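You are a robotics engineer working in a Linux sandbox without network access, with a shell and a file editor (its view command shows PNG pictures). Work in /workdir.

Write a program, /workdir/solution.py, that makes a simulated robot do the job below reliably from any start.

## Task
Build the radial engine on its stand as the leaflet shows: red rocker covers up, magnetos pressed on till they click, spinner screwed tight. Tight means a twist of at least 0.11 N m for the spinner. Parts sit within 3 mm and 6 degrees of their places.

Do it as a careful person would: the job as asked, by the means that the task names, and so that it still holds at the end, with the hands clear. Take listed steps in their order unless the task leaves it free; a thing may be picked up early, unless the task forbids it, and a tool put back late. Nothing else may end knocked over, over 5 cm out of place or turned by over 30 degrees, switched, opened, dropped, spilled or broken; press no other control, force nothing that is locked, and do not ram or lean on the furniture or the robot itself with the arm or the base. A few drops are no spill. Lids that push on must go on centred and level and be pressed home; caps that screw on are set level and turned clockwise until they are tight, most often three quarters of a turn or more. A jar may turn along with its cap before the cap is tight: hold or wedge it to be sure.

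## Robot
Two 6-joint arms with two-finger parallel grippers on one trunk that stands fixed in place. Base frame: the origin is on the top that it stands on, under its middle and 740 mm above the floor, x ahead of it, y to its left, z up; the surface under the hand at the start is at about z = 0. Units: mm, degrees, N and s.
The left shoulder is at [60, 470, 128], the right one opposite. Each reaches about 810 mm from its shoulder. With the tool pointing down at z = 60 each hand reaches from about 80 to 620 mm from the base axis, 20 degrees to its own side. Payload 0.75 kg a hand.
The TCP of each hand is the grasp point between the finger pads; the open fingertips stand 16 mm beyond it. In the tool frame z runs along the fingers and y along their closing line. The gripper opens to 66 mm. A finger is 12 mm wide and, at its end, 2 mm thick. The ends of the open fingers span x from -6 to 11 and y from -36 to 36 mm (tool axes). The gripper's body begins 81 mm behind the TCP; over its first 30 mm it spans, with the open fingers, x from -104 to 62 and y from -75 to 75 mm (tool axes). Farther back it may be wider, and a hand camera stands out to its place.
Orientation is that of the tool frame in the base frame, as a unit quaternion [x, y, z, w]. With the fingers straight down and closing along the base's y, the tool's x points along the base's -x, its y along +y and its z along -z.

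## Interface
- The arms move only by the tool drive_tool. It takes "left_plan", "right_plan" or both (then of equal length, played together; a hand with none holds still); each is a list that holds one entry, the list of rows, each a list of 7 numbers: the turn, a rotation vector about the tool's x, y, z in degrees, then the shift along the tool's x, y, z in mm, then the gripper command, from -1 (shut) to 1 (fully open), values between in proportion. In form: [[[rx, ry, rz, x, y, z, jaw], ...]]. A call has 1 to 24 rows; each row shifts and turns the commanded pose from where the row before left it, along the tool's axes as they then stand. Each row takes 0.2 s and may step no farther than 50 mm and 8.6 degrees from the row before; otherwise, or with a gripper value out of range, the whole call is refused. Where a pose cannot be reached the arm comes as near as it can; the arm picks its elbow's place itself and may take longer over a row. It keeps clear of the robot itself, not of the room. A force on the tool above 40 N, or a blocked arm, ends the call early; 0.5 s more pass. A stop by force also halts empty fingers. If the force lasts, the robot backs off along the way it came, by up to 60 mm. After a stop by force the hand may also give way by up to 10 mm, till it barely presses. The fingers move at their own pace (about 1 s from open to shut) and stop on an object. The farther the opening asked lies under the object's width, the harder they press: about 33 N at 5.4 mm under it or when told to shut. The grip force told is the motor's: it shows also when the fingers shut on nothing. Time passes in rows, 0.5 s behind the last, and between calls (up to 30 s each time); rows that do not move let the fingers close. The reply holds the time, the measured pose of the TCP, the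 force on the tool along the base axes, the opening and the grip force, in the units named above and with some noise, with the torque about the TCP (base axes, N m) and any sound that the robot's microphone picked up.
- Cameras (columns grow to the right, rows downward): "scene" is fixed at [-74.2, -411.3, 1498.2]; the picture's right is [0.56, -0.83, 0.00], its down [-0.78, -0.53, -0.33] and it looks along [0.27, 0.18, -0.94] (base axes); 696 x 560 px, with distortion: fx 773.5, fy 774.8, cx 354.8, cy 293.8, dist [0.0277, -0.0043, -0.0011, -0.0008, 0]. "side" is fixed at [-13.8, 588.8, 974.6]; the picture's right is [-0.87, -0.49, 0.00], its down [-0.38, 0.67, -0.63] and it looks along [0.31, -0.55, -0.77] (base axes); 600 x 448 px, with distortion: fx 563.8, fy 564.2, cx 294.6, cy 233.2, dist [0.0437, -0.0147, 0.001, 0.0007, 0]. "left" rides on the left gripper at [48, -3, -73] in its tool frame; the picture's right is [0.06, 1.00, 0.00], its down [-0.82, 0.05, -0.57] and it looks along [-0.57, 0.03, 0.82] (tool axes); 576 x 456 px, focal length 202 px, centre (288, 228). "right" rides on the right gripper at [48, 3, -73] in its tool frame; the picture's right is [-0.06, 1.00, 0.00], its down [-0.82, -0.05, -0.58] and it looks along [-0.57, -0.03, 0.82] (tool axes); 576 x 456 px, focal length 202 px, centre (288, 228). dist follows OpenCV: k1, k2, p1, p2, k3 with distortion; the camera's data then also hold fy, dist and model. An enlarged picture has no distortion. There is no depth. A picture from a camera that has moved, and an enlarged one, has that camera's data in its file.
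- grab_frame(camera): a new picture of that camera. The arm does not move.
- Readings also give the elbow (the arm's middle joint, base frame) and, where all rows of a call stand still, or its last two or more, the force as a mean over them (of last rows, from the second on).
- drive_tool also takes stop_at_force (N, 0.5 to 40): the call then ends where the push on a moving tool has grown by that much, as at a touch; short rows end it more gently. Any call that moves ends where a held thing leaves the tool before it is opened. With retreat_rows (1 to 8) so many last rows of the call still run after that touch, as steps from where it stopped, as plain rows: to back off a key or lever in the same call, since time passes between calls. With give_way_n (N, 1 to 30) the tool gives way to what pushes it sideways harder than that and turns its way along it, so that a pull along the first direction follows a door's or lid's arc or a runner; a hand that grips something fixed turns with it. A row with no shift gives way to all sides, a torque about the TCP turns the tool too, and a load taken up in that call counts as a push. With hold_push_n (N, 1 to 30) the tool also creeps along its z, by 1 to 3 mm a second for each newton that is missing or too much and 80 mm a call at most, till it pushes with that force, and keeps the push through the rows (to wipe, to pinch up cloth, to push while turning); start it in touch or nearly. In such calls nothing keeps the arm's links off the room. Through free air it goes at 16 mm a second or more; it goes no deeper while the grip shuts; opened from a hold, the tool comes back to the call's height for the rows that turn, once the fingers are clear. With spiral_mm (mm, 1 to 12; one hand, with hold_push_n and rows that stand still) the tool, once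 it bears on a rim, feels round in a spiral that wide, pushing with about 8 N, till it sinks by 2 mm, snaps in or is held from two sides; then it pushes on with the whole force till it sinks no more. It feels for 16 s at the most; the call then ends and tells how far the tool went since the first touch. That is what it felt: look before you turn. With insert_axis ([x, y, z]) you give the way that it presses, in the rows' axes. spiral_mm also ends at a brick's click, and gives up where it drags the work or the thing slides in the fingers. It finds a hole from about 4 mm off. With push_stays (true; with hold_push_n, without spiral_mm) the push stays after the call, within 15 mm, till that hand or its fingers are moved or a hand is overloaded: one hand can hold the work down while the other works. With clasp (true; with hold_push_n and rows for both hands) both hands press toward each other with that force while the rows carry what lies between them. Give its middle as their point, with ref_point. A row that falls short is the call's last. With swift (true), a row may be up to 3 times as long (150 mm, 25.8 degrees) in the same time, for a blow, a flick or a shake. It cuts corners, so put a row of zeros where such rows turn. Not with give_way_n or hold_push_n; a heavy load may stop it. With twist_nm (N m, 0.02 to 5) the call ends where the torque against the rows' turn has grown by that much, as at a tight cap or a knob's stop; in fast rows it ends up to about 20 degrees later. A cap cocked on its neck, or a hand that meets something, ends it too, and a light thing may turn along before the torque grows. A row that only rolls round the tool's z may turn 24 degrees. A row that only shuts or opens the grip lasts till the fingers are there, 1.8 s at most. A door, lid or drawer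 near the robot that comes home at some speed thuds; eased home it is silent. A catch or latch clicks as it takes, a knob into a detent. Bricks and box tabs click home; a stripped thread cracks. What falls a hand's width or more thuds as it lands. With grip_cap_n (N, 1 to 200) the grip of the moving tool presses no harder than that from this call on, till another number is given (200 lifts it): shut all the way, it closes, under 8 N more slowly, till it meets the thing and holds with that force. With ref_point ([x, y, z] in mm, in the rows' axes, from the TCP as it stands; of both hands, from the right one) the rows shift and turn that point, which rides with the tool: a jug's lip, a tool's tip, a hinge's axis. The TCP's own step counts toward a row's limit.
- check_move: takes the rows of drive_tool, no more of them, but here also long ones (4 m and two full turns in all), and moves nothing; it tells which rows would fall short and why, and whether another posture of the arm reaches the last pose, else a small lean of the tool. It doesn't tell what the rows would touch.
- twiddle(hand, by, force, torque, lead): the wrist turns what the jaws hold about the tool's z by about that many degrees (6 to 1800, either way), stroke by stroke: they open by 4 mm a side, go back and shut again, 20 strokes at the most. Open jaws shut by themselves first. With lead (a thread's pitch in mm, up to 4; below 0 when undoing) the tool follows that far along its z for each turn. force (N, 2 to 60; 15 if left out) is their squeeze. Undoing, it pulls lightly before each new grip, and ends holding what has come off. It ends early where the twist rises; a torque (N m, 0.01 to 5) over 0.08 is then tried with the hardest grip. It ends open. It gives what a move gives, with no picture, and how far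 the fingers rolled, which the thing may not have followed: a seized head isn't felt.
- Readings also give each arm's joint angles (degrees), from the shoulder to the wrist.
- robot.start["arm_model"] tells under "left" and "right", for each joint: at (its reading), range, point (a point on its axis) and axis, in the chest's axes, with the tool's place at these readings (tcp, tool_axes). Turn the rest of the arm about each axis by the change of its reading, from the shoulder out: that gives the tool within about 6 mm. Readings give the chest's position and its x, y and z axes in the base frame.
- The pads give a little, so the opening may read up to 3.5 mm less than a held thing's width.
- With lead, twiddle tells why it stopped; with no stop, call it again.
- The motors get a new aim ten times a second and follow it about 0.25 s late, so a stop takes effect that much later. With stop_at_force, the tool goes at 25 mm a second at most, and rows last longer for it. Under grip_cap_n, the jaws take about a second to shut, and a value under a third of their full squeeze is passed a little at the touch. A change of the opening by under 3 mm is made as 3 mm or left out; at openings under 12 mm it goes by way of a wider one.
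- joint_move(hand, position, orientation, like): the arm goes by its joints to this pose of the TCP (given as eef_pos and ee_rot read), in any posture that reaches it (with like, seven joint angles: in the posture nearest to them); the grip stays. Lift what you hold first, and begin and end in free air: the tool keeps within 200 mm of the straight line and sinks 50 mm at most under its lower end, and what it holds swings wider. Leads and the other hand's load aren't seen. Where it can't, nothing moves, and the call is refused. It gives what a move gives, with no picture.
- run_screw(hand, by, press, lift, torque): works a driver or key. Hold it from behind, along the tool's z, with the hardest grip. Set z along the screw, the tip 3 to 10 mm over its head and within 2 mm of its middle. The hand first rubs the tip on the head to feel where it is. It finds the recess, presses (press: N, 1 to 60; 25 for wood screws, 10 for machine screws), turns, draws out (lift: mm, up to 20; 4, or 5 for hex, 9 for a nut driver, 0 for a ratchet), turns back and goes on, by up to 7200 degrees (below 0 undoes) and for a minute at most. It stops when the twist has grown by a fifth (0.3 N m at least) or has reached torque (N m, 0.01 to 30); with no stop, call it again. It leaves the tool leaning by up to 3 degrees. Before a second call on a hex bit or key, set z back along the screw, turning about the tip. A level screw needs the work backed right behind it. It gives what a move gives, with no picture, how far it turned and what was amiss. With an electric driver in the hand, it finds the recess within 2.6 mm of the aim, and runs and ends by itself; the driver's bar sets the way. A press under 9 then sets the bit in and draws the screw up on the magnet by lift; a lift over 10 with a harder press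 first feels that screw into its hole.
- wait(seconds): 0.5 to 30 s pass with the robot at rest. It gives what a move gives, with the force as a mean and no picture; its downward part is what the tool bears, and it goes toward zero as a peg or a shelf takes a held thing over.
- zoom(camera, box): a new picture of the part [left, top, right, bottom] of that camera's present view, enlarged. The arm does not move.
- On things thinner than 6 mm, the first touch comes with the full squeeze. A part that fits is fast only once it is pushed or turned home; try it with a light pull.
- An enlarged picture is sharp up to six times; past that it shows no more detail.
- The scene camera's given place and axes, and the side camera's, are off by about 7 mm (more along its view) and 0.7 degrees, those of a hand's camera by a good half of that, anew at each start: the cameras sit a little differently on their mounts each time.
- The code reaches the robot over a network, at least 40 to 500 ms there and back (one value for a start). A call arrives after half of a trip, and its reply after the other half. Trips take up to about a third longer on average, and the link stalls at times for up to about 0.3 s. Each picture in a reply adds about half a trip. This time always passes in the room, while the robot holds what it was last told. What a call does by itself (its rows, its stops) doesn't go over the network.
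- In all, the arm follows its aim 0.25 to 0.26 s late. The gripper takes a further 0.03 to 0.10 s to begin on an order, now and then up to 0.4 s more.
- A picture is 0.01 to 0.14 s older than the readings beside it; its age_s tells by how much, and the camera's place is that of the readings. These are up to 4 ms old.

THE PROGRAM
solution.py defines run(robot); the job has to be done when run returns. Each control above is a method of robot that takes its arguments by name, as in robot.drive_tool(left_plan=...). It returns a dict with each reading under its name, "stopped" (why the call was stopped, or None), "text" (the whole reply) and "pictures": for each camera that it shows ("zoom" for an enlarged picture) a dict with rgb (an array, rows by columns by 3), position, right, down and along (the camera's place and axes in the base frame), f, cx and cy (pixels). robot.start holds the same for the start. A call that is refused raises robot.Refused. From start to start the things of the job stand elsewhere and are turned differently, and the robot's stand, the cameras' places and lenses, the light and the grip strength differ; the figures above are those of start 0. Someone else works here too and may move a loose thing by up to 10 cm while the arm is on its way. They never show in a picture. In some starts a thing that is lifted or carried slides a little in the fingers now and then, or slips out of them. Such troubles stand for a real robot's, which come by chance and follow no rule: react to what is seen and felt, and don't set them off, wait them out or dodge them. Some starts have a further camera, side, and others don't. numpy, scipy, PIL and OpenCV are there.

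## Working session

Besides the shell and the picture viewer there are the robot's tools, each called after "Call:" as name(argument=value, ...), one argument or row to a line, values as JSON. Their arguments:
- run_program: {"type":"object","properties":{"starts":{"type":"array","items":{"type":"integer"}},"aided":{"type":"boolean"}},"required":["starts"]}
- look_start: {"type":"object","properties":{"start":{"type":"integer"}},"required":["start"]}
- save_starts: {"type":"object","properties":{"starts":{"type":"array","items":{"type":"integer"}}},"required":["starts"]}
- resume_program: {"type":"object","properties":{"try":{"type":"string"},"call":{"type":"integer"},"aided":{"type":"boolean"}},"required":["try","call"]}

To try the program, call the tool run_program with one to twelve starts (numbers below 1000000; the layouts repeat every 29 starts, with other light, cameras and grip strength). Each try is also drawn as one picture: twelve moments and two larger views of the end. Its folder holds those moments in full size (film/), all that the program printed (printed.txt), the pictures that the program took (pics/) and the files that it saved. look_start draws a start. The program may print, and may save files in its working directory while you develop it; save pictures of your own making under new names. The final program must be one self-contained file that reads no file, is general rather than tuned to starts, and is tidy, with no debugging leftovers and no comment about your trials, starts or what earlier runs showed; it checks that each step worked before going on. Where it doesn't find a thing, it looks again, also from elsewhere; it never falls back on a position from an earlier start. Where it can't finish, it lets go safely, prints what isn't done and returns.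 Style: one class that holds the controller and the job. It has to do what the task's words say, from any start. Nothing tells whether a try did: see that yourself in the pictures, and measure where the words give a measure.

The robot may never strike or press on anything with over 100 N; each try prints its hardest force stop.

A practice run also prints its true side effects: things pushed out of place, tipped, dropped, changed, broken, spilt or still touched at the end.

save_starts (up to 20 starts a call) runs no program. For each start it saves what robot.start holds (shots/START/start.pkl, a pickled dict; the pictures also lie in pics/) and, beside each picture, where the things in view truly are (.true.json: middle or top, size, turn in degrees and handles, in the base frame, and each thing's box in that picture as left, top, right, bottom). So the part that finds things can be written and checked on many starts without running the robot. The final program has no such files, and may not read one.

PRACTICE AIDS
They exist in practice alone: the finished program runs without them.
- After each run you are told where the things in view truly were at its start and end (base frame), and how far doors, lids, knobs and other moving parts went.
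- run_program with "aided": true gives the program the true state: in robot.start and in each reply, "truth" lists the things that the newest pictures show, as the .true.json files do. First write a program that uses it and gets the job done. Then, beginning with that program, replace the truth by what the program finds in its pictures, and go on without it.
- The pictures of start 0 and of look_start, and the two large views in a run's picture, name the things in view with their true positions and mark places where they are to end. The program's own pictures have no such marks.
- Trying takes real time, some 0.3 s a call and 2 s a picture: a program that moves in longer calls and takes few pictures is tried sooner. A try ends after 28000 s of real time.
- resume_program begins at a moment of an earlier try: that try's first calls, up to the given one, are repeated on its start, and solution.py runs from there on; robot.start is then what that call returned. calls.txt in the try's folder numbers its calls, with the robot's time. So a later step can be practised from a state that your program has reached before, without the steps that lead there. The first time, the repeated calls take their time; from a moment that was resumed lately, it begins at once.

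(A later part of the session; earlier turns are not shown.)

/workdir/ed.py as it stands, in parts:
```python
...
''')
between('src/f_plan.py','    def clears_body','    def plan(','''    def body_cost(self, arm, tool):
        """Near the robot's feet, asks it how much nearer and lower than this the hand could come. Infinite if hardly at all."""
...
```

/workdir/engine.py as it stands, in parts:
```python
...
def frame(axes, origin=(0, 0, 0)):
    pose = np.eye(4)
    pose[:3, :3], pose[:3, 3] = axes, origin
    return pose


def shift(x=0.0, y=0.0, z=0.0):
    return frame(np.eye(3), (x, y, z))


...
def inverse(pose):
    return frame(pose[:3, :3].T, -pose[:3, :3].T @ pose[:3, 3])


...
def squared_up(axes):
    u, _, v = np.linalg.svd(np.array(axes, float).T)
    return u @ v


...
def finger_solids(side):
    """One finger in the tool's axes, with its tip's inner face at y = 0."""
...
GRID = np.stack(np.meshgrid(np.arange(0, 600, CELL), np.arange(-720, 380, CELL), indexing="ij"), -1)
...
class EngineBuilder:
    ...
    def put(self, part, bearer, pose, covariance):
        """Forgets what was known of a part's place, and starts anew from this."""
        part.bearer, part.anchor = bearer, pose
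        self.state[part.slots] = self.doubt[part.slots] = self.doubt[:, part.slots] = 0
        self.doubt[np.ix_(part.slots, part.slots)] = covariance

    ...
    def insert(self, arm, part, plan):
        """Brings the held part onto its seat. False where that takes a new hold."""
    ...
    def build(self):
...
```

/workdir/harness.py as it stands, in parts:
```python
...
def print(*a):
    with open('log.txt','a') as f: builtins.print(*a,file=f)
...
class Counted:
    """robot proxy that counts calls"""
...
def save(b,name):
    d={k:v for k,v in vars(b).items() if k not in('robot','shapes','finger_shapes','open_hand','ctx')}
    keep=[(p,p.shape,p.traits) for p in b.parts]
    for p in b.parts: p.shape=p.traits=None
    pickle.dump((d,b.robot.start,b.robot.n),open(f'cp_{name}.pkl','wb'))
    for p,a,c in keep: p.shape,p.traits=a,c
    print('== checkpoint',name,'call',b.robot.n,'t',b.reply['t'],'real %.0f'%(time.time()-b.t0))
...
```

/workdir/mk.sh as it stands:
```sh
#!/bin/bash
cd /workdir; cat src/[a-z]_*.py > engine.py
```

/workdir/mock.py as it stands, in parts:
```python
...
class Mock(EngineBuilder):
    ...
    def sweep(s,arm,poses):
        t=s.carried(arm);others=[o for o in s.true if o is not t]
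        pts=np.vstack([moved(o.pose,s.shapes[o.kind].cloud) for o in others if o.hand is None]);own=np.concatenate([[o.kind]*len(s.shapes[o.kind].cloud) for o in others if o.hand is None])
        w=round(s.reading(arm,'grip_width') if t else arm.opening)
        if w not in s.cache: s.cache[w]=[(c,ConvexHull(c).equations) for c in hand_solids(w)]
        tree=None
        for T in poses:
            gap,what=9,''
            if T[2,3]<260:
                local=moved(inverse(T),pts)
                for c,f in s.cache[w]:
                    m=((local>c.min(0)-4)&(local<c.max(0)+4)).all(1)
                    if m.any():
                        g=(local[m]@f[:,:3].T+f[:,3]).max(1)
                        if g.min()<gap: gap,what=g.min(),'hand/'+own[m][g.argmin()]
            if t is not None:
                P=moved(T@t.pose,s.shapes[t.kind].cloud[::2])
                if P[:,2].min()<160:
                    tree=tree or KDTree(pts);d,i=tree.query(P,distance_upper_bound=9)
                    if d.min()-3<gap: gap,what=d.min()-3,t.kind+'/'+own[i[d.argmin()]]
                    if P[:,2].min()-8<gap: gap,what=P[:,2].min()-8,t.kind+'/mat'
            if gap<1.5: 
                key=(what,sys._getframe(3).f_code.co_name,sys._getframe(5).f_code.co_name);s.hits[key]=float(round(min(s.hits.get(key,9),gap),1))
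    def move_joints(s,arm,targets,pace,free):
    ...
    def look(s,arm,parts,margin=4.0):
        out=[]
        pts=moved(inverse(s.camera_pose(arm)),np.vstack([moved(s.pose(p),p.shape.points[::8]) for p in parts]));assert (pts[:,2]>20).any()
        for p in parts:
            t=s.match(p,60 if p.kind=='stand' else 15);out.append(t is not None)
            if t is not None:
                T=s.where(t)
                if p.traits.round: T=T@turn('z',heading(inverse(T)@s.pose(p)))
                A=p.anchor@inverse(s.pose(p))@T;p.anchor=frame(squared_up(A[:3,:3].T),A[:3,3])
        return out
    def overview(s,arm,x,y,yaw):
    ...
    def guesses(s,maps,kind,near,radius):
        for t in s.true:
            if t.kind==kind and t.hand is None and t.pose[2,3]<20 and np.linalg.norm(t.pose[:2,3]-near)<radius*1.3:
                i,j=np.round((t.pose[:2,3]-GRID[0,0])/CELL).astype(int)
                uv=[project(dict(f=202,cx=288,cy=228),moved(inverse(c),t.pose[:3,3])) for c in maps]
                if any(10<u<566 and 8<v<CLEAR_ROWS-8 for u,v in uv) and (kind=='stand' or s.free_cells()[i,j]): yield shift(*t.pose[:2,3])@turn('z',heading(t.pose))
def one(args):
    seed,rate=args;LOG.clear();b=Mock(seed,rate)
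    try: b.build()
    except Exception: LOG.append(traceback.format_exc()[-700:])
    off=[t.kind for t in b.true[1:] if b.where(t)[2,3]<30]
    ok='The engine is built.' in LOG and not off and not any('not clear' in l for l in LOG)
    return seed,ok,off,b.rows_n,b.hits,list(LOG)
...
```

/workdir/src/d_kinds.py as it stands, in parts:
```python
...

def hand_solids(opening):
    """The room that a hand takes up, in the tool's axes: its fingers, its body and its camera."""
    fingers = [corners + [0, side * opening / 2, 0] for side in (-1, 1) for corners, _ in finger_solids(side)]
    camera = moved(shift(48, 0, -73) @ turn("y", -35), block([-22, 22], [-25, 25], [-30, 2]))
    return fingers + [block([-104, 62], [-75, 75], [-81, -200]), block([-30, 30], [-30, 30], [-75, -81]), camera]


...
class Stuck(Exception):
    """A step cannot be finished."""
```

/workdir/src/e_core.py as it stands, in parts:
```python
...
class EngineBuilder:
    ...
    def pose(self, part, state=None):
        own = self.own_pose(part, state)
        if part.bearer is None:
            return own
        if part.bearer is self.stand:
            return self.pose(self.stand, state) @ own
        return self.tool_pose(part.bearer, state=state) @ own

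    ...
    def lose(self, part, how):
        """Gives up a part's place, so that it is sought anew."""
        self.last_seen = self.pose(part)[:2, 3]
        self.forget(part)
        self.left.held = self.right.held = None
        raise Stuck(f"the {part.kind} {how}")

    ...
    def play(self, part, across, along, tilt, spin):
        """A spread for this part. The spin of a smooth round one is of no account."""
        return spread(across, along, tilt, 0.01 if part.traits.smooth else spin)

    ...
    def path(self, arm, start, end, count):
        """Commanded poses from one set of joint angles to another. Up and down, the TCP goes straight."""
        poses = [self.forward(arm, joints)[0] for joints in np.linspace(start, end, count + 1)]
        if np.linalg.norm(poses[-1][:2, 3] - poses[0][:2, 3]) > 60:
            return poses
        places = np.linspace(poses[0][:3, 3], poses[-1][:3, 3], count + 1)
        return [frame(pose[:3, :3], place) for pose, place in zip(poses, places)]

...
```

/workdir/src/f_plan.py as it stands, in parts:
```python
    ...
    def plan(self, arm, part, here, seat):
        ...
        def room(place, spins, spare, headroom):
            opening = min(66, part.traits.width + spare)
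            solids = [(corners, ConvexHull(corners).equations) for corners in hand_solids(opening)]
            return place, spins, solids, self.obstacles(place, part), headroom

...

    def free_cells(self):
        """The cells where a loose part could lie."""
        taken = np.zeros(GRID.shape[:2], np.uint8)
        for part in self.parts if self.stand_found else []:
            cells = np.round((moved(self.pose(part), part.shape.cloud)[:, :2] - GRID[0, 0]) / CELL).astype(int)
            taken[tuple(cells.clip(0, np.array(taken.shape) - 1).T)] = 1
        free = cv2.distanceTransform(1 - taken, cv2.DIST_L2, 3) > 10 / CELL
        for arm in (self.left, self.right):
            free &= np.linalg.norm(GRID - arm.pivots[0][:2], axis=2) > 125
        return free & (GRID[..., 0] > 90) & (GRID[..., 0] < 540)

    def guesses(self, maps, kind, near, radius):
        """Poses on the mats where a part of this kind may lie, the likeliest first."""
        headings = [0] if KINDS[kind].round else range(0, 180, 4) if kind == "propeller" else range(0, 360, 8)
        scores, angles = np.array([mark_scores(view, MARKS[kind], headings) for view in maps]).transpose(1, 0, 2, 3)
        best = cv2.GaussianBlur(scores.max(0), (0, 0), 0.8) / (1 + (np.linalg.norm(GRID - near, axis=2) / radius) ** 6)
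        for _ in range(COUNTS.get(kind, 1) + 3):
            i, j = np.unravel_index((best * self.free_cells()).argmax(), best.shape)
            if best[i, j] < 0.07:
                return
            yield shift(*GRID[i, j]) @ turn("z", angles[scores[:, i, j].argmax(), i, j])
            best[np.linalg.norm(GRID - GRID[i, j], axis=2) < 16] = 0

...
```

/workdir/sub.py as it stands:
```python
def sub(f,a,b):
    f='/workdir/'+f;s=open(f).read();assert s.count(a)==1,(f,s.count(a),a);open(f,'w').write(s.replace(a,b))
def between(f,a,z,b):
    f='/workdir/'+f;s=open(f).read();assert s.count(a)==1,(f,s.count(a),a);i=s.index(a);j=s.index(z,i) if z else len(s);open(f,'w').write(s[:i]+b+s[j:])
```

```bash
cd /workdir && python - <<'EOF'
from sub import sub
sub('mock.py','''                p.anchor=p.anchor@inverse(s.pose(p))@T
''','''                A=p.anchor@inverse(s.pose(p))@T;p.anchor=frame(squared_up(A[:3,:3].T),A[:3,3])
''')
sub('mock.py','s.hits[key]=round(min(s.hits.get(key,9),gap),1)','s.hits[key]=float(round(min(s.hits.get(key,9),gap),1))')
sub('mock.py','if gap<2: ','if gap<1.5: ')
EOF
time OMP_NUM_THREADS=1 timeout 570 python mock.py 0 16 1 | cut -c1-700
```

```text
0 ok [] 1675 {('nose/stand', 'fly', 'insert'): -1.7} faults 4 []
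1 ok [] 1821 {('nose/stand', 'fly', 'insert'): -1.8} faults 4 []
3 ok [] 1958 {('nose/stand', 'fly', 'insert'): -1.8} faults 3 []
2 ok [] 1953 {('nose/stand', 'fly', 'insert'): -1.8} faults 5 []
4 ok [] 1776 {('nose/stand', 'fly', 'insert'): -1.8} faults 1 []
5 ok [] 1796 {('nose/stand', 'fly', 'insert'): -1.7} faults 3 []
6 ok [] 1965 {('nose/stand', 'fly', 'insert'): -1.7} faults 5 []
7 ok [] 1984 {('nose/stand', 'fly', 'insert'): -1.8} faults 5 []
8 ok [] 1814 {('nose/stand', 'fly', 'insert'): -1.6} faults 1 []
9 ok [] 1967 {('nose/stand', 'fly', 'insert'): -1.7} faults 4 []
10 ok [] 1532 {('nose/stand', 'fly', 'insert'): -1.7} faults 0 []
12 FAILED ['ring', 'magneto', 'magneto', 'spinner', 'drum', 'cylinder', 'cylinder', 'cylinder', 'cylinder', 'cylinder', 'cylinder', 'cylinder', 'cover', 'planet', 'planet', 'planet', 'sun', 'nose', 'propeller'] 1019 {} faults 1 ['FAULT slip ring', '>the ring slipped out of the fingers.', '>no ring is to be found.', '>no ring is to be found.', '>no ring is to be found.', '>no ring is to be found.', '>no ring is to be found.', 'Giving up: no ring is to be found. Not done: ring, drum, cylinder, cover, magneto, planet, sun, nose, propeller, spinner.']
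11 ok [] 2028 {('nose/stand', 'fly', 'insert'): -1.8} faults 8 []
13 ok [] 1732 {('nose/stand', 'fly', 'insert'): -1.7} faults 4 []
15 ok [] 1732 {('nose/stand', 'fly', 'insert'): -1.7} faults 5 []
14 ok [] 1861 {('hand/stand', 'fly', 'insert'): -0.1, ('nose/stand', 'fly', 'insert'): -1.8} faults 4 []
real	7m26.295s
user	14m26.527s
sys	0m0.844s
```

```bash
cd /workdir && python - <<'EOF'
from sub import sub
P='src/f_plan.py'
sub(P,'''    def free_cells(self):
        """The cells where a loose part could lie."""
        taken = np.zeros(GRID.shape[:2], np.uint8)
        for part in self.parts if self.stand_found else []:
''','''    def free_cells(self, kind):
        """The cells where the middle of a loose part of this kind could lie. The ring may lie round another part."""
        taken = np.zeros(GRID.shape[:2], np.uint8)
        for part in [] if kind in ("stand", "ring") else self.parts:
''')
sub(P,'self.free_cells())','self.free_cells(kind))')
sub('mock.py','s.free_cells()','s.free_cells(kind)')
sub('mock.py','''            if gap<1.5:
''' if False else '''if gap<1.5: ''','''if gap<1.5 and what!='nose/stand':''')
sub('mock.py','key=(what,','key=(what,t and t.kind,int(T[2,3]//20*20),')
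EOF
./mk.sh; (OMP_NUM_THREADS=1 timeout 400 python -c "
import mock
print(mock.one((14,1)))" & OMP_NUM_THREADS=1 timeout 400 python -c "
import mock
print(mock.one((12,1)))"; wait)
```

```text
(12, True, [], 2073, {}, ['FAULT slip ring', 'Trying again: the ring slipped out of the fingers.', 'FAULT moved drum', 'Trying again: the drum is not where it was.', 'FAULT moved cylinder', 'Trying again: the cylinder is not where it was.', 'FAULT moved planet', 'Trying again: the planet is not where it was.', 'FAULT moved spinner', 'Trying again: the spinner is not where it was.', 'FAULT moved spinner', 'Trying again: the spinner is not where it was.', 'The engine is built.'])
(14, True, [], 1861, {('hand/stand', 'planet', 120, 'fly', 'insert'): -0.1}, ['FAULT moved cylinder', 'Trying again: the cylinder is not where it was.', 'FAULT moved cylinder', 'Trying again: the cylinder is not where it was.', 'FAULT verdict planet', 'Trying again: does not sit well.', 'Trying again: the planet is not where it was.', 'FAULT moved planet', 'Trying again: the planet is not where it was.', 'The engine is built.'])
```

```bash
cd /workdir && python - <<'EOF'
from sub import sub
sub('src/d_kinds.py','''def hand_solids(opening):
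    """The room that a hand takes up, in the tool's axes: its fingers, its body and its camera."""
    fingers = [corners + [0, side * opening / 2, 0] for side in (-1, 1) for corners, _ in finger_solids(side)]
''','''def hand_solids(*openings):
    """The room that a hand takes up, in the tool's axes: its fingers at these openings, its body and its camera."""
    fingers = [np.vstack([corners + [0, side * opening / 2, 0] for opening in openings])
               for side in (-1, 1) for corners, _ in finger_solids(side)]
''')
sub('src/f_plan.py','''            opening = min(66, part.traits.width + spare)
            solids = [(corners, ConvexHull(corners).equations) for corners in hand_solids(opening)]
''','''            openings = part.traits.width, min(66, part.traits.width + spare)
            solids = [(corners, ConvexHull(corners).equations) for corners in hand_solids(*openings)]
''')
EOF
./mk.sh; cat > solution.py <<'EOF'
import sys
sys.path.insert(0,'/workdir')
from harness import *
import harness
class Faulty(Logged):
    spoiled=None
    def check_seat(s,arm,part,seat):
        s.spoiled=s.spoiled or set()
        super().check_seat(arm,part,seat)
        if part.kind not in s.spoiled:
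            s.spoiled.add(part.kind);harness.print('INJECT false verdict',part.kind)
            s.put(part,None,shift(z=0 if part.kind in('ring','drum') else 14)@s.pose(part),s.play(part,1,2,1,2))
            if part.kind in('ring','drum','planet','nose'):
                s.lose(part,'is not where it was (injected)')
            raise Stuck('does not sit well (injected)')
def run(robot):
    b=Faulty(Counted(robot));b.build();save(b,'end')
EOF
```

```text
(no output)
```

Call:
run_program(
  starts=[62,64,67],
)

```text
start 62: the program ran to its end; ended at 1817 s after 1778 calls; force stops 0; side effects: none; picture: runs/042_start62/film.png
truly, at the start (base frame, mm): engine stand middle [406.0, -173.0, 75.0], turned -88.0 degrees; exhaust ring middle [275.0, -421.0, 15.0], turned -91.0 degrees; cam drum middle [275.0, -421.0, 20.0], turned -91.0 degrees; engine cylinder middle [216.0, -8.0, 24.0], turned -80.0 degrees; engine cylinder middle [200.0, 85.0, 24.0], turned -80.0 degrees; engine cylinder middle [281.0, 3.0, 24.0], turned -80.0 degrees; engine cylinder middle [265.0, 96.0, 24.0], turned -80.0 degrees; engine cylinder middle [346.0, 14.0, 24.0], turned -80.0 degrees; engine cylinder middle [330.0, 107.0, 24.0], turned -80.0 degrees; engine cylinder middle [411.0, 25.0, 24.0], turned -80.0 degrees; front crankcase middle [426.0, -401.0, 23.0], turned -91.0 degrees; planet gear middle [320.0, -549.0, 14.0], turned -91.0 degrees; planet gear middle [368.0, -550.0, 14.0], turned -91.0 degrees; planet gear middle [416.0, -551.0, 14.0], turned -91.0 degrees; sun gear middle [464.0, -551.0, 19.0], turned -91.0 degrees; nose case middle [407.0, 121.0, 24.0], turned -80.0 degrees
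truly, at the end (base frame, mm): engine stand middle [406.0, -174.0, 75.0], turned -88.0 degrees; exhaust ring middle [406.0, -174.0, 41.0], turned 95.0 degrees; cam drum middle [406.0, -174.0, 58.0], turned -37.0 degrees; engine cylinder middle [441.0, -127.0, 64.0], turned 54.0 degrees; engine cylinder middle [390.0, -117.0, 64.0], turned 105.0 degrees; engine cylinder middle [465.0, -172.0, 64.0], turned 2.0 degrees; engine cylinder middle [351.0, -151.0, 64.0], turned 157.0 degrees; engine cylinder middle [444.0, -219.0, 64.0], turned -49.0 degrees; engine cylinder middle [395.0, -232.0, 64.0], turned -100.0 degrees; engine cylinder middle [353.0, -202.0, 64.0], turned -152.0 degrees; front crankcase middle [403.0, -174.0, 85.0], turned -88.0 degrees; planet gear middle [423.0, -173.0, 94.0], turned -177.0 degrees; planet gear middle [396.0, -159.0, 94.0], turned 144.0 degrees; planet gear middle [397.0, -190.0, 94.0], turned -119.0 degrees; sun gear middle [405.0, -174.0, 99.0], turned 126.0 degrees; nose case middle [406.0, -174.0, 104.0], turned -31.0 degrees
Trying again: the ring is not where it was (injected).
Trying again: the ring does not go on in this hold.
Trying again: the ring does not go on in this hold.
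Trying again: the drum is not where it was (injected).
Trying again: does not sit well (injected).
Trying again: the cylinder is not where it was.
Trying again: does not sit well (injected).
Trying again: the cover is not where it was.
Trying again: the planet is not where it was (injected).
Trying again: does not sit well (injected).
Trying again: the nose is not where it was (injected).
Trying again: does not sit well (injected).
The engine is built.

start 64: the program ran to its end; ended at 325 s after 236 calls; force stops 0; side effects: none; picture: runs/042_start64/film.png
truly, at the start (base frame, mm): engine stand middle [361.0, -208.0, 75.0], turned -73.0 degrees; exhaust ring middle [267.0, -399.0, 15.0], turned -99.0 degrees; cam drum middle [267.0, -399.0, 20.0], turned -99.0 degrees; engine cylinder middle [215.0, 2.0, 24.0], turned -104.0 degrees; engine cylinder middle [238.0, 93.0, 24.0], turned -104.0 degrees; engine cylinder middle [278.0, -15.0, 24.0], turned -104.0 degrees; engine cylinder middle [302.0, 76.0, 24.0], turned -104.0 degrees; engine cylinder middle [342.0, -31.0, 24.0], turned -104.0 degrees; engine cylinder middle [366.0, 60.0, 24.0], turned -104.0 degrees; engine cylinder middle [406.0, -48.0, 24.0], turned -104.0 degrees; front crankcase middle [418.0, -401.0, 23.0], turned -99.0 degrees; planet gear middle [292.0, -533.0, 14.0], turned -99.0 degrees; planet gear middle [340.0, -540.0, 14.0], turned -99.0 degrees; planet gear middle [387.0, -548.0, 14.0], turned -99.0 degrees; sun gear middle [435.0, -555.0, 19.0], turned -99.0 degrees; nose case middle [442.0, 42.0, 24.0], turned -104.0 degrees
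truly, at the end (base frame, mm): engine stand middle [284.0, -165.0, 75.0], turned -72.0 degrees; exhaust ring middle [284.0, -165.0, 41.0], turned -29.0 degrees; cam drum middle [267.0, -399.0, 20.0], turned -99.0 degrees; engine cylinder middle [215.0, 2.0, 24.0], turned -104.0 degrees; engine cylinder middle [238.0, 93.0, 24.0], turned -104.0 degrees; engine cylinder middle [278.0, -15.0, 24.0], turned -104.0 degrees; engine cylinder middle [302.0, 76.0, 24.0], turned -104.0 degrees; engine cylinder middle [342.0, -31.0, 24.0], turned -104.0 degrees; engine cylinder middle [366.0, 60.0, 24.0], turned -104.0 degrees; engine cylinder middle [406.0, -48.0, 24.0], turned -104.0 degrees; front crankcase middle [418.0, -401.0, 23.0], turned -99.0 degrees; planet gear middle [292.0, -533.0, 14.0], turned -99.0 degrees; planet gear middle [340.0, -540.0, 14.0], turned -99.0 degrees; planet gear middle [387.0, -548.0, 14.0], turned -99.0 degrees; sun gear middle [435.0, -555.0, 19.0], turned -99.0 degrees; nose case middle [442.0, 42.0, 24.0], turned -104.0 degrees
Trying again: the ring is not where it was (injected).
Trying again: the ring does not go on in this hold.
Trying again: the ring is not where it was.
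Trying again: the ring does not go on in this hold.
Trying again: the ring is not where it was.
Trying again: the ring does not go on in this hold.
Giving up: the ring does not go on in this hold. Not done: ring, drum, cylinder, cover, magneto, planet, sun, nose, propeller, spinner.

start 67: the program ran to its end; ended at 308 s after 220 calls; force stops 0; side effects: none; picture: runs/042_start67/film.png
truly, at the start (base frame, mm): engine stand middle [337.0, -198.0, 75.0], turned -118.0 degrees; exhaust ring middle [295.0, -399.0, 15.0], turned -93.0 degrees; cam drum middle [295.0, -399.0, 20.0], turned -93.0 degrees; engine cylinder middle [199.0, 59.0, 24.0], turned -106.0 degrees; engine cylinder middle [226.0, 149.0, 24.0], turned -106.0 degrees; engine cylinder middle [263.0, 41.0, 24.0], turned -106.0 degrees; engine cylinder middle [289.0, 131.0, 24.0], turned -106.0 degrees; engine cylinder middle [326.0, 22.0, 24.0], turned -106.0 degrees; engine cylinder middle [352.0, 113.0, 24.0], turned -106.0 degrees; engine cylinder middle [390.0, 4.0, 24.0], turned -106.0 degrees; front crankcase middle [446.0, -386.0, 23.0], turned -93.0 degrees; planet gear middle [333.0, -530.0, 14.0], turned -93.0 degrees; planet gear middle [381.0, -532.0, 14.0], turned -93.0 degrees; planet gear middle [429.0, -535.0, 14.0], turned -93.0 degrees; sun gear middle [476.0, -538.0, 19.0], turned -93.0 degrees; nose case middle [428.0, 92.0, 24.0], turned -106.0 degrees
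truly, at the end (base frame, mm): engine stand middle [337.0, -198.0, 75.0], turned -118.0 degrees; exhaust ring middle [337.0, -198.0, 41.0], turned 146.0 degrees; cam drum middle [295.0, -399.0, 20.0], turned -93.0 degrees; engine cylinder middle [199.0, 59.0, 24.0], turned -106.0 degrees; engine cylinder middle [226.0, 149.0, 24.0], turned -106.0 degrees; engine cylinder middle [263.0, 41.0, 24.0], turned -106.0 degrees; engine cylinder middle [289.0, 131.0, 24.0], turned -106.0 degrees; engine cylinder middle [326.0, 22.0, 24.0], turned -106.0 degrees; engine cylinder middle [352.0, 113.0, 24.0], turned -106.0 degrees; engine cylinder middle [390.0, 4.0, 24.0], turned -106.0 degrees; front crankcase middle [446.0, -386.0, 23.0], turned -93.0 degrees; planet gear middle [333.0, -530.0, 14.0], turned -93.0 degrees; planet gear middle [381.0, -532.0, 14.0], turned -93.0 degrees; planet gear middle [429.0, -535.0, 14.0], turned -93.0 degrees; sun gear middle [476.0, -538.0, 19.0], turned -93.0 degrees; nose case middle [428.0, 92.0, 24.0], turned -106.0 degrees
Trying again: the ring is not where it was (injected).
Trying again: the ring does not go on in this hold.
Trying again: the ring is not where it was.
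Trying again: the ring does not go on in this hold.
Trying again: the ring does not go on in this hold.
Trying again: the ring is not where it was.
Giving up: the ring is not where it was. Not done: ring, drum, cylinder, cover, magneto, planet, sun, nose, propeller, spinner.
```

```bash
cd /workdir; sed -n '/STEP 0/,$p' runs/042_start64/log.txt | grep -v '^   s' | cut -c1-160 | head -110; head -14 runs/042_start64/log.txt | cut -c1-150
```

```text
STEP 0 ring
PICK right ring [ 258. -403.    8.] tool z [-0.17  0.17 -0.97] yaw 45 cost 2.3 opening 28
  [54] t=114.2 ring  score 0.47 tw [-0.55 -0.95  0.02  0.25  0.23  0.13] sd [1.1 0.8 0.7 0.2 0.2 0.2] 0.2s
  [55] t=114.2 ring  score 0.47 tw [-0.57 -0.94 -0.03  0.32  0.25  0.09] sd [6.1 6.  0.7 0.4 0.4 0.2] 0.3s
  [56] t=116.2 ring  score 0.45 tw [-0.13 -0.    0.18  0.13  0.05 -0.07] sd [0.4 0.4 0.5 0.1 0.2 0.1] 0.2s
  [57] t=116.2 ring  score 0.45 tw [-0.14  0.01  0.17  0.16  0.05 -0.08] sd [6.  6.  0.6 0.3 0.3 0.1] 0.3s
  lower to 0.0 -> True
  [58] t=123.5 ring held score 0.53 tw [-0.04  0.09 -0.16 -0.   -0.1   0.  ] sd [1.  1.1 0.8 1.5 1.5 0.2] 0.2s
  [59] t=123.5 ring held score 0.53 tw [-0.04  0.09 -0.12 -0.   -0.15  0.74] sd [4.5 4.6 5.3 6.1 6.1 3.5] 0.3s
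in hand [ 0.36  0.51 -0.4   0.06 -0.06 -0.04] 14.4 24.2
  [60] t=128.9 stand  score 0.35 tw [-0.51  0.7  -0.27 -0.02  0.27  0.04] sd [0.9 0.9 0.5 0.2 0.2 0.3] 0.3s
  [61] t=128.9 stand  score 0.35 tw [-0.54  0.68 -0.23 -0.06  0.31  0.04] sd [6.1 6.1 0.6 0.3 0.3 6. ] 0.4s
  [62] t=133.2 ring held score 0.49 tw [ 0.31  0.22  0.19 -0.17 -0.13 -0.09] sd [0.3 0.4 0.4 0.5 0.5 0.1] 0.2s
  [63] t=133.2 ring held score 0.48 tw [ 0.31  0.22  0.21 -0.18 -0.14  0.65] sd [4.4 4.5 5.2 5.9 5.9 3.5] 0.2s
  [64] t=133.2 stand  score 0.37 tw [ 0.64  0.06  0.2  -0.06  0.06  0.06] sd [0.7 0.7 0.5 0.1 0.1 0.3] 0.3s
  [65] t=133.2 stand  score 0.36 tw [ 0.62  0.05  0.22 -0.08  0.08  0.06] sd [6.  6.  0.6 0.3 0.3 6. ] 0.4s
  lower to 4.0 -> True
  lower to 4.0 -> True
  lower to -0.3 -> True
  [66] t=143.4 ring held score 0.45 tw [ 0.27  0.26  0.33  0.08  0.17 -0.09] sd [0.1 0.3 0.3 0.1 0.1 0.1] 0.2s
  [67] t=143.4 ring held score 0.46 tw [0.33 0.3  0.36 0.19 0.22 0.94] sd [4.4 4.5 5.2 5.9 5.9 3.5] 0.2s
slid True [-0.33  0.09 -0.13  0.21  0.16  0.17] [3.0, 3.6, 2.3] 14.4 143.4
  [68] t=148.1 stand  score 0.34 tw [ 0.21 -0.    0.01  0.01  0.08  0.04] sd [0.5 0.5 0.4 0.1 0.1 0.3] 0.3s
  [69] t=148.1 stand  score 0.34 tw [ 0.17 -0.02  0.03 -0.02  0.12  0.01] sd [6.  6.  0.5 0.3 0.3 6. ] 0.4s
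  [70] t=148.1 ring fitted score 0.48 tw [-0.23  0.18 -1.09 -0.02  0.3  -0.05] sd [0.5 0.6 1.  1.  1.  0.1] 0.3s
  [71] t=148.1 ring fitted score 0.48 tw [-0.24  0.18 -1.1  -0.02  0.32 -0.04] sd [2.1 2.1 4.1 5.1 5.1 0.1] 0.2s
left True [-0.19  0.1  -0.99 -0.02  0.3  -0.  ] [4.5, 4.7, -5.9] 21.4 148.1
INJECT false verdict ring
!! Trying again: the ring is not where it was (injected).
STEP 0 ring
SEARCH ['rin'] [ 277. -169.] 1
  [72] t=158.0 ring  score 0.32 tw [-0.65 -1.48  4.8  -4.5   1.7   0.09] sd [5.1 5.1 4.1 2.  2.  0.1] 0.3s
  [73] t=158.0 ring  score 0.32 tw [-0.64 -1.47  5.15 -4.9   1.33  0.14] sd [7.9 7.9 4.1 2.  2.  0.2] 0.3s
FOUND ring [ 278. -168.] 0 -> [ 277.4 -169.4   12.7] 0 overlap 0.14
PICK right ring [ 277. -169.   13.] tool z [ 0.28 -0.07 -0.96] yaw 90 cost 3.3 opening 28
  [74] t=164.3 ring  score 0.29 tw [ 3.13  3.19  1.86  0.33 -0.32  0.16] sd [0.7 0.7 0.8 0.3 0.3 0.2] 0.2s
  [75] t=164.3 ring  score 0.29 tw [ 3.52  5.21 -1.33 -0.24  0.04 -0.  ] sd [6.  6.  0.9 0.5 0.4 0.2] 0.2s
  [76] t=166.2 ring  score 0.21 tw [1.91 1.41 0.46 0.08 0.06 0.05] sd [0.5 0.4 0.5 0.2 0.2 0.1] 0.2s
  [77] t=166.2 ring  score 0.23 tw [ 1.19  4.76  0.26  0.13 -0.1  -0.04] sd [6.  6.  0.6 0.4 0.4 0.1] 0.3s
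  lower to 0.0 -> True
  [78] t=173.8 ring held score 0.19 tw [ 0.93 -0.6   0.44 -3.71  1.06  0.02] sd [1.  1.  0.8 1.5 1.5 0.1] 0.3s
  [79] t=173.8 ring held score 0.38 tw [-4.57 -0.15 18.34  1.84 -0.25 -2.25] sd [1.9 6.4 5.1 7.8 3.4 3.8] 0.3s
in hand [  6.87  -3.18 -18.54  -1.44   0.01   0.34] 10.8 23.3
SLIDE ring [ -2.93   0.76 -19.82   0.01  -1.26   0.77] 173.8
!! Trying again: the ring does not go on in this hold.
  [80] t=175.6 ring held score 0.47 tw [ 0.24  0.11  3.72  1.08 -2.67  0.12] sd [1.  1.  1.  2.  2.  0.2] 0.3s
  [81] t=175.6 ring held score 0.48 tw [ 0.25  0.1   3.77  1.15 -2.65 -0.71] sd [2.  5.3 5.  7.9 3.6 3.8] 0.2s
INSPECT [-0.22 -1.07 -0.56  2.67 -1.02  0.29]
  lower to -8.0 -> False
STEP 0 ring
PICK right ring [ 276. -165.   13.] tool z [ 0.06 -0.23 -0.97] yaw 15 cost 3.1 opening 28
  [82] t=191.8 ring  score 0.22 tw [ 3.06 -3.68 -0.9   0.24 -0.11 -0.03] sd [5.1 5.1 0.6 0.2 0.2 0.1] 0.3s
  [83] t=191.8 ring  score 0.22 tw [ 2.97 -3.71 -0.92  0.4  -0.16 -0.06] sd [7.9 7.9 0.7 0.4 0.4 0.1] 0.3s
  [84] t=193.8 ring  score 0.19 tw [ 0.39 -0.5   0.44  0.11 -0.09  0.07] sd [0.4 0.4 0.5 0.2 0.2 0.1] 0.2s
  [85] t=193.8 ring  score 0.20 tw [ 0.14 -0.52  0.56  0.54 -0.09  0.02] sd [6.  6.  0.5 0.4 0.4 0.1] 0.3s
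!! Trying again: the ring is not where it was.
STEP 0 ring
SEARCH ['rin'] [ 279. -169.] 1
  [86] t=200.9 ring  score 0.32 tw [ 0.27 -0.06  4.63 -4.41  1.93  0.09] sd [5.1 5.1 4.1 2.  2.  0.1] 0.3s
  [87] t=200.9 ring  score 0.32 tw [ 0.27 -0.13  4.95 -4.77  1.93  0.07] sd [7.9 7.9 4.1 2.  2.  0.1] 0.3s
FOUND ring [ 276. -168.] 0 -> [ 276.3 -168.    12.5] 0 overlap 0.13
PICK right ring [ 276. -168.   13.] tool z [-0.11  0.23 -0.97] yaw 15 cost 3.6 opening 28
  [88] t=207.3 ring  score 0.23 tw [-1.38  0.67  1.31 -0.34 -0.54 -0.02] sd [0.7 0.7 0.8 0.3 0.3 0.1] 0.2s
  [89] t=207.3 ring  score 0.26 tw [-2.63  1.89 -1.65 -0.43 -0.49 -0.13] sd [6.  6.  0.9 0.5 0.4 0.1] 0.2s
  [90] t=209.2 ring  score 0.22 tw [ 0.4   2.27 -0.27 -0.34 -0.01 -0.03] sd [0.4 0.5 0.5 0.3 0.3 0.1] 0.2s
  [91] t=209.2 ring  score 0.25 tw [ 2.13  1.88  0.28 -0.19 -0.34 -0.07] sd [6.  6.  0.6 0.4 0.4 0.1] 0.3s
  lower to 0.0 -> True
  [92] t=216.5 ring held score 0.19 tw [-0.55 -0.29  0.65 -3.06  1.59 -0.03] sd [1.  1.  0.8 1.5 1.5 0.1] 0.2s
  [93] t=216.5 ring held score 0.29 tw [-0.2  -4.68 11.14 -4.92  2.3   0.69] sd [6.2 2.5 5.1 3.9 7.6 3.8] 0.3s
in hand [ -2.28   6.85 -10.65   5.18  -2.45   0.41] 11.3 24.0
SLIDE ring [ -1.32  -0.3  -17.04   4.37   3.4    1.53] 216.5
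!! Trying again: the ring does not go on in this hold.
  [94] t=218.3 ring held score 0.29 tw [ 0.21 -0.52  1.03 -0.39 -1.13 -0.08] sd [1.  1.  1.  2.  2.  0.2] 0.2s
  [95] t=218.3 ring held score 0.31 tw [-0.18 -0.2   4.14  2.35 -1.31  0.93] sd [5.4 2.5 5.  4.1 7.5 4.1] 0.2s
INSPECT [-0.23  0.08 -1.77  0.67 -0.92 -0.34]
  lower to -8.0 -> False
STEP 0 ring
PICK right ring [ 276. -164.   11.] tool z [ 0.   -0.31 -0.95] yaw -180 cost 3.8 opening 28
  [96] t=238.9 ring  score 0.21 tw [-3.17 -7.59 -0.35  0.17  0.13 -0.05] sd [5.1 5.1 0.6 0.2 0.3 0.1] 0.3s
  [97] t=238.9 ring  score 0.22 tw [-3.1  -7.52 -0.27  0.35  0.07 -0.01] sd [7.9 7.9 0.7 0.4 0.4 0.1] 0.3s
  [98] t=240.7 ring  score 0.21 tw [ 0.42  0.81  0.68  0.06 -0.04  0.05] sd [0.4 0.4 0.5 0.2 0.2 0.1] 0.2s
  [99] t=240.7 ring  score 0.17 tw [-5.67  2.11  0.54  0.26  0.16 -0.03] sd [6.  6.  0.6 0.4 0.4 0.1] 0.3s
!! Trying again: the ring is not where it was.
STEP 0 ring
SEARCH ['rin'] [ 273. -172.] 1
  [100] t=252.3 ring  score 0.37 tw [-2.8   0.02  7.31 -3.87  5.55 -0.03] sd [5.1 5.1 4.1 2.  2.  0.1] 0.2s
  [101] t=252.3 ring  score 0.37 tw [-2.78 -0.14  5.94 -5.23  4.91  0.01] sd [7.9 7.9 4.1 2.  2.  0.1] 0.2s
FOUND ring [ 276. -166.] 0 -> [ 273.3 -165.9   15.1] 0 overlap 0.11
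PICK right ring [ 273. -166.   15.] tool z [ 0.06 -0.33 -0.94] yaw 30 cost 3.2 opening 28
  [102] t=257.8 ring  score 0.18 tw [ 1.02  1.   -1.31 -0.47 -0.21  0.11] sd [0.7 0.8 0.9 0.3 0.3 0.1] 0.3s
  [103] t=257.8 ring  score 0.32 tw [ 0.75 -5.21  4.47 -1.02  1.39  0.1 ] sd [6.  6.  0.9 0.4 0.4 0.1] 0.2s
  [104] t=259.8 ring  score 0.31 tw [-0.6  -0.22  2.22 -0.07 -0.15  0.06] sd [0.4 0.4 0.5 0.2 0.2 0.1] 0.3s
  [105] t=259.8 ring  score 0.30 tw [-0.57 -0.38  2.36  0.   -0.45  0.08] sd [6.  6.  0.6 0.4 0.4 0.1] 0.3s
  lower to 0.0 -> True
  [106] t=267.1 ring held score 0.28 tw [1.07 1.94 3.37 2.91 0.17 0.06] sd [1.  1.  0.8 1.5 1.5 0.1] 0.2s
  [107] t=267.1 ring held score 0.48 tw [ 1.21  5.26 13.15  5.07 -6.13  1.33] sd [5.6 3.5 5.1 4.8 7.  3.8] 0.3s
in hand [ -2.8   -8.74 -13.27  -5.22   5.47  -2.42] 11.5 24.0
SLIDE ring [ -0.79   0.4  -16.96  -1.79  -7.74  -0.03] 267.1
!! Trying again: the ring does not go on in this hold.
  [108] t=268.7 ring held score 0.48 tw [ 0.03  0.09  0.1   0.07 -0.06  0.1 ] sd [1.  1.  1.  2.  2.  0.2] 0.3s
  [109] t=268.7 ring held score 0.47 tw [ 0.04  0.09  0.12  0.08 -0.08  1.79] sd [4.8 3.3 5.  5.  7.  3.9] 0.2s
INSPECT [ 0.02  0.01 -0.14 -0.02 -0.11 -0.06]
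  lower to -8.0 -> False
STEP 0 ring
PICK right ring [ 273. -168.   19.] tool z [ 0.31 -0.   -0.95] yaw 90 cost 2.7 opening 28
  [110] t=284.8 ring  score 0.25 tw [ 5.57  4.61 -1.26  0.37  0.3  -0.1 ] sd [5.1 5.1 0.6 0.2 0.2 0.1] 0.3s
  [111] t=284.8 ring  score 0.25 tw [ 4.88  5.56 -0.66 -0.83  0.27 -0.01] sd [7.9 7.9 0.7 0.4 0.4 0.1] 0.3s
  [112] t=286.9 ring  score 0.20 tw [ 1.1   0.21 -1.21  0.01  0.19 -0.05] sd [0.5 0.4 0.5 0.2 0.2 0.1] 0.3s
  [113] t=286.9 ring  score 0.24 tw [-0.07  3.71 -1.57  0.52  0.12  0.03] sd [6.  6.  0.6 0.4 0.4 0.1] 0.3s
  lower to 0.0 -> True
  [0] t=0.0 hand  score 0.42 tw [ 3.86 -0.08  1.34  0.45  0.37 -0.19] sd [3.1 2.6 3.6 0.3 0.3 0.3] 0.2s
  [1] t=0.0 hand  score 0.38 tw [ 4.9  -2.71 -3.15  0.03  0.03  0.02] sd [3.1 2.6 3.6 0.3 0.3 0.4] 0.2s
  [2] t=7.6 stand  score 0.37 tw [-2.02 -2.31  2.52  1.39  2.06 10.05] sd [35.6 36.6 12.8  2.7  2.2 11.2] 0.7s
  [3] t=7.6 stand  score 0.37 tw [-2.02 -2.31  2.52  1.39  2.06 10.05] sd [36.1 37.  12.8  2.7  2.2 12.7] 0.6s
  [4] t=11.6 stand  score 0.36 tw [ 0.61 -0.13 -0.32 -0.01 -0.06 -0.04] sd [1.4 1.3 0.9 0.2 0.2 0.2] 0.3s
  [5] t=11.6 stand  score 0.36 tw [ 0.61 -0.14 -0.32 -0.02 -0.05 -0.05] sd [6.2 6.1 0.9 0.4 0.4 6. ] 0.4s
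  [6] t=15.2 stand  score -0.01 tw [-0.09 -0.28  0.07 -0.02  0.01  0.02] sd [1.  1.1 0.6 0.3 0.3 0.2] 0.3s
  [7] t=15.2 stand  score 0.01 tw [-9.92 -6.67 -0.13 -0.01 -0.06  0.45] sd [6.1 6.1 0.6 0.4 0.4 6. ] 0.4s
  [8] t=22.3 stand  score 0.36 tw [-0.03 -2.09  0.32 -0.01  0.03  9.34] sd [30.3 30.3  0.9  0.3  0.3 11.1] 0.6s
  [9] t=22.3 stand  score 0.37 tw [-0.04 -2.09  0.33 -0.01  0.03  9.34] sd [30.9 30.9  0.9  0.4  0.4 12.6] 0.6s
  [10] t=26.4 stand  score 0.36 tw [ 0.31  1.05  0.17  0.08 -0.05 -0.09] sd [0.9 0.9 0.6 0.2 0.2 0.2] 0.4s
  [11] t=26.4 stand  score 0.36 tw [ 0.31  1.06  0.17  0.08 -0.04 -0.1 ] sd [6.1 6.1 0.7 0.3 0.3 6. ] 0.4s
  [12] t=30.1 stand  score 0.36 tw [0.05 1.01 0.   0.17 0.11 0.  ] sd [1.  1.1 0.5 0.3 0.2 0.2] 0.4s
  [13] t=30.1 stand  score 0.37 tw [0.03 1.   0.01 0.16 0.13 0.01] sd [6.1 6.1 0.6 0.4 0.4 6. ] 0.4s
```

```bash
cd /workdir; ls; wc -l src/*.py engine.py; cat solution.py
```

```text
__pycache__
ba.py
bl.py
cs.py
dev.py
dev_full.py
ed.py
engine.py
fits
ft.py
geo.py
harness.py
log.sh
mk.sh
mock.py
models.py
mont.py
mv.py
mv2.py
off.py
offl.py
pics
pl.py
plot.py
runs
sf.py
shots
showlog.py
solution.py
src
start0
stats.py
sub.py
t1.py
t10.py
t11.py
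t12.py
t13.py
t14.py
t15.py
t16.py
t17.py
t18.py
t19.py
t2.py
t20.py
t21.py
t22.py
t23.py
t24.py
t25.py
t26.py
t27.py
t28.py
t29.py
t3.py
t30.py
t31.py
t4.py
t5.py
t6.py
t7.py
t8.py
t9.py
v
views.py
    92 src/a_geometry.py
   174 src/b_shapes.py
   195 src/c_vision.py
    66 src/c_w_finder.py
    98 src/d_kinds.py
   396 src/e_core.py
   268 src/f_plan.py
   388 src/g_job.py
  1677 engine.py
  3354 total
import sys
sys.path.insert(0,'/workdir')
from harness import *
import harness
class Faulty(Logged):
    spoiled=None
    def check_seat(s,arm,part,seat):
        s.spoiled=s.spoiled or set()
        super().check_seat(arm,part,seat)
        if part.kind not in s.spoiled:
            s.spoiled.add(part.kind);harness.print('INJECT false verdict',part.kind)
            s.put(part,None,shift(z=0 if part.kind in('ring','drum') else 14)@s.pose(part),s.play(part,1,2,1,2))
            if part.kind in('ring','drum','planet','nose'):
                s.lose(part,'is not where it was (injected)')
            raise Stuck('does not sit well (injected)')
def run(robot):
    b=Faulty(Counted(robot));b.build();save(b,'end')
```

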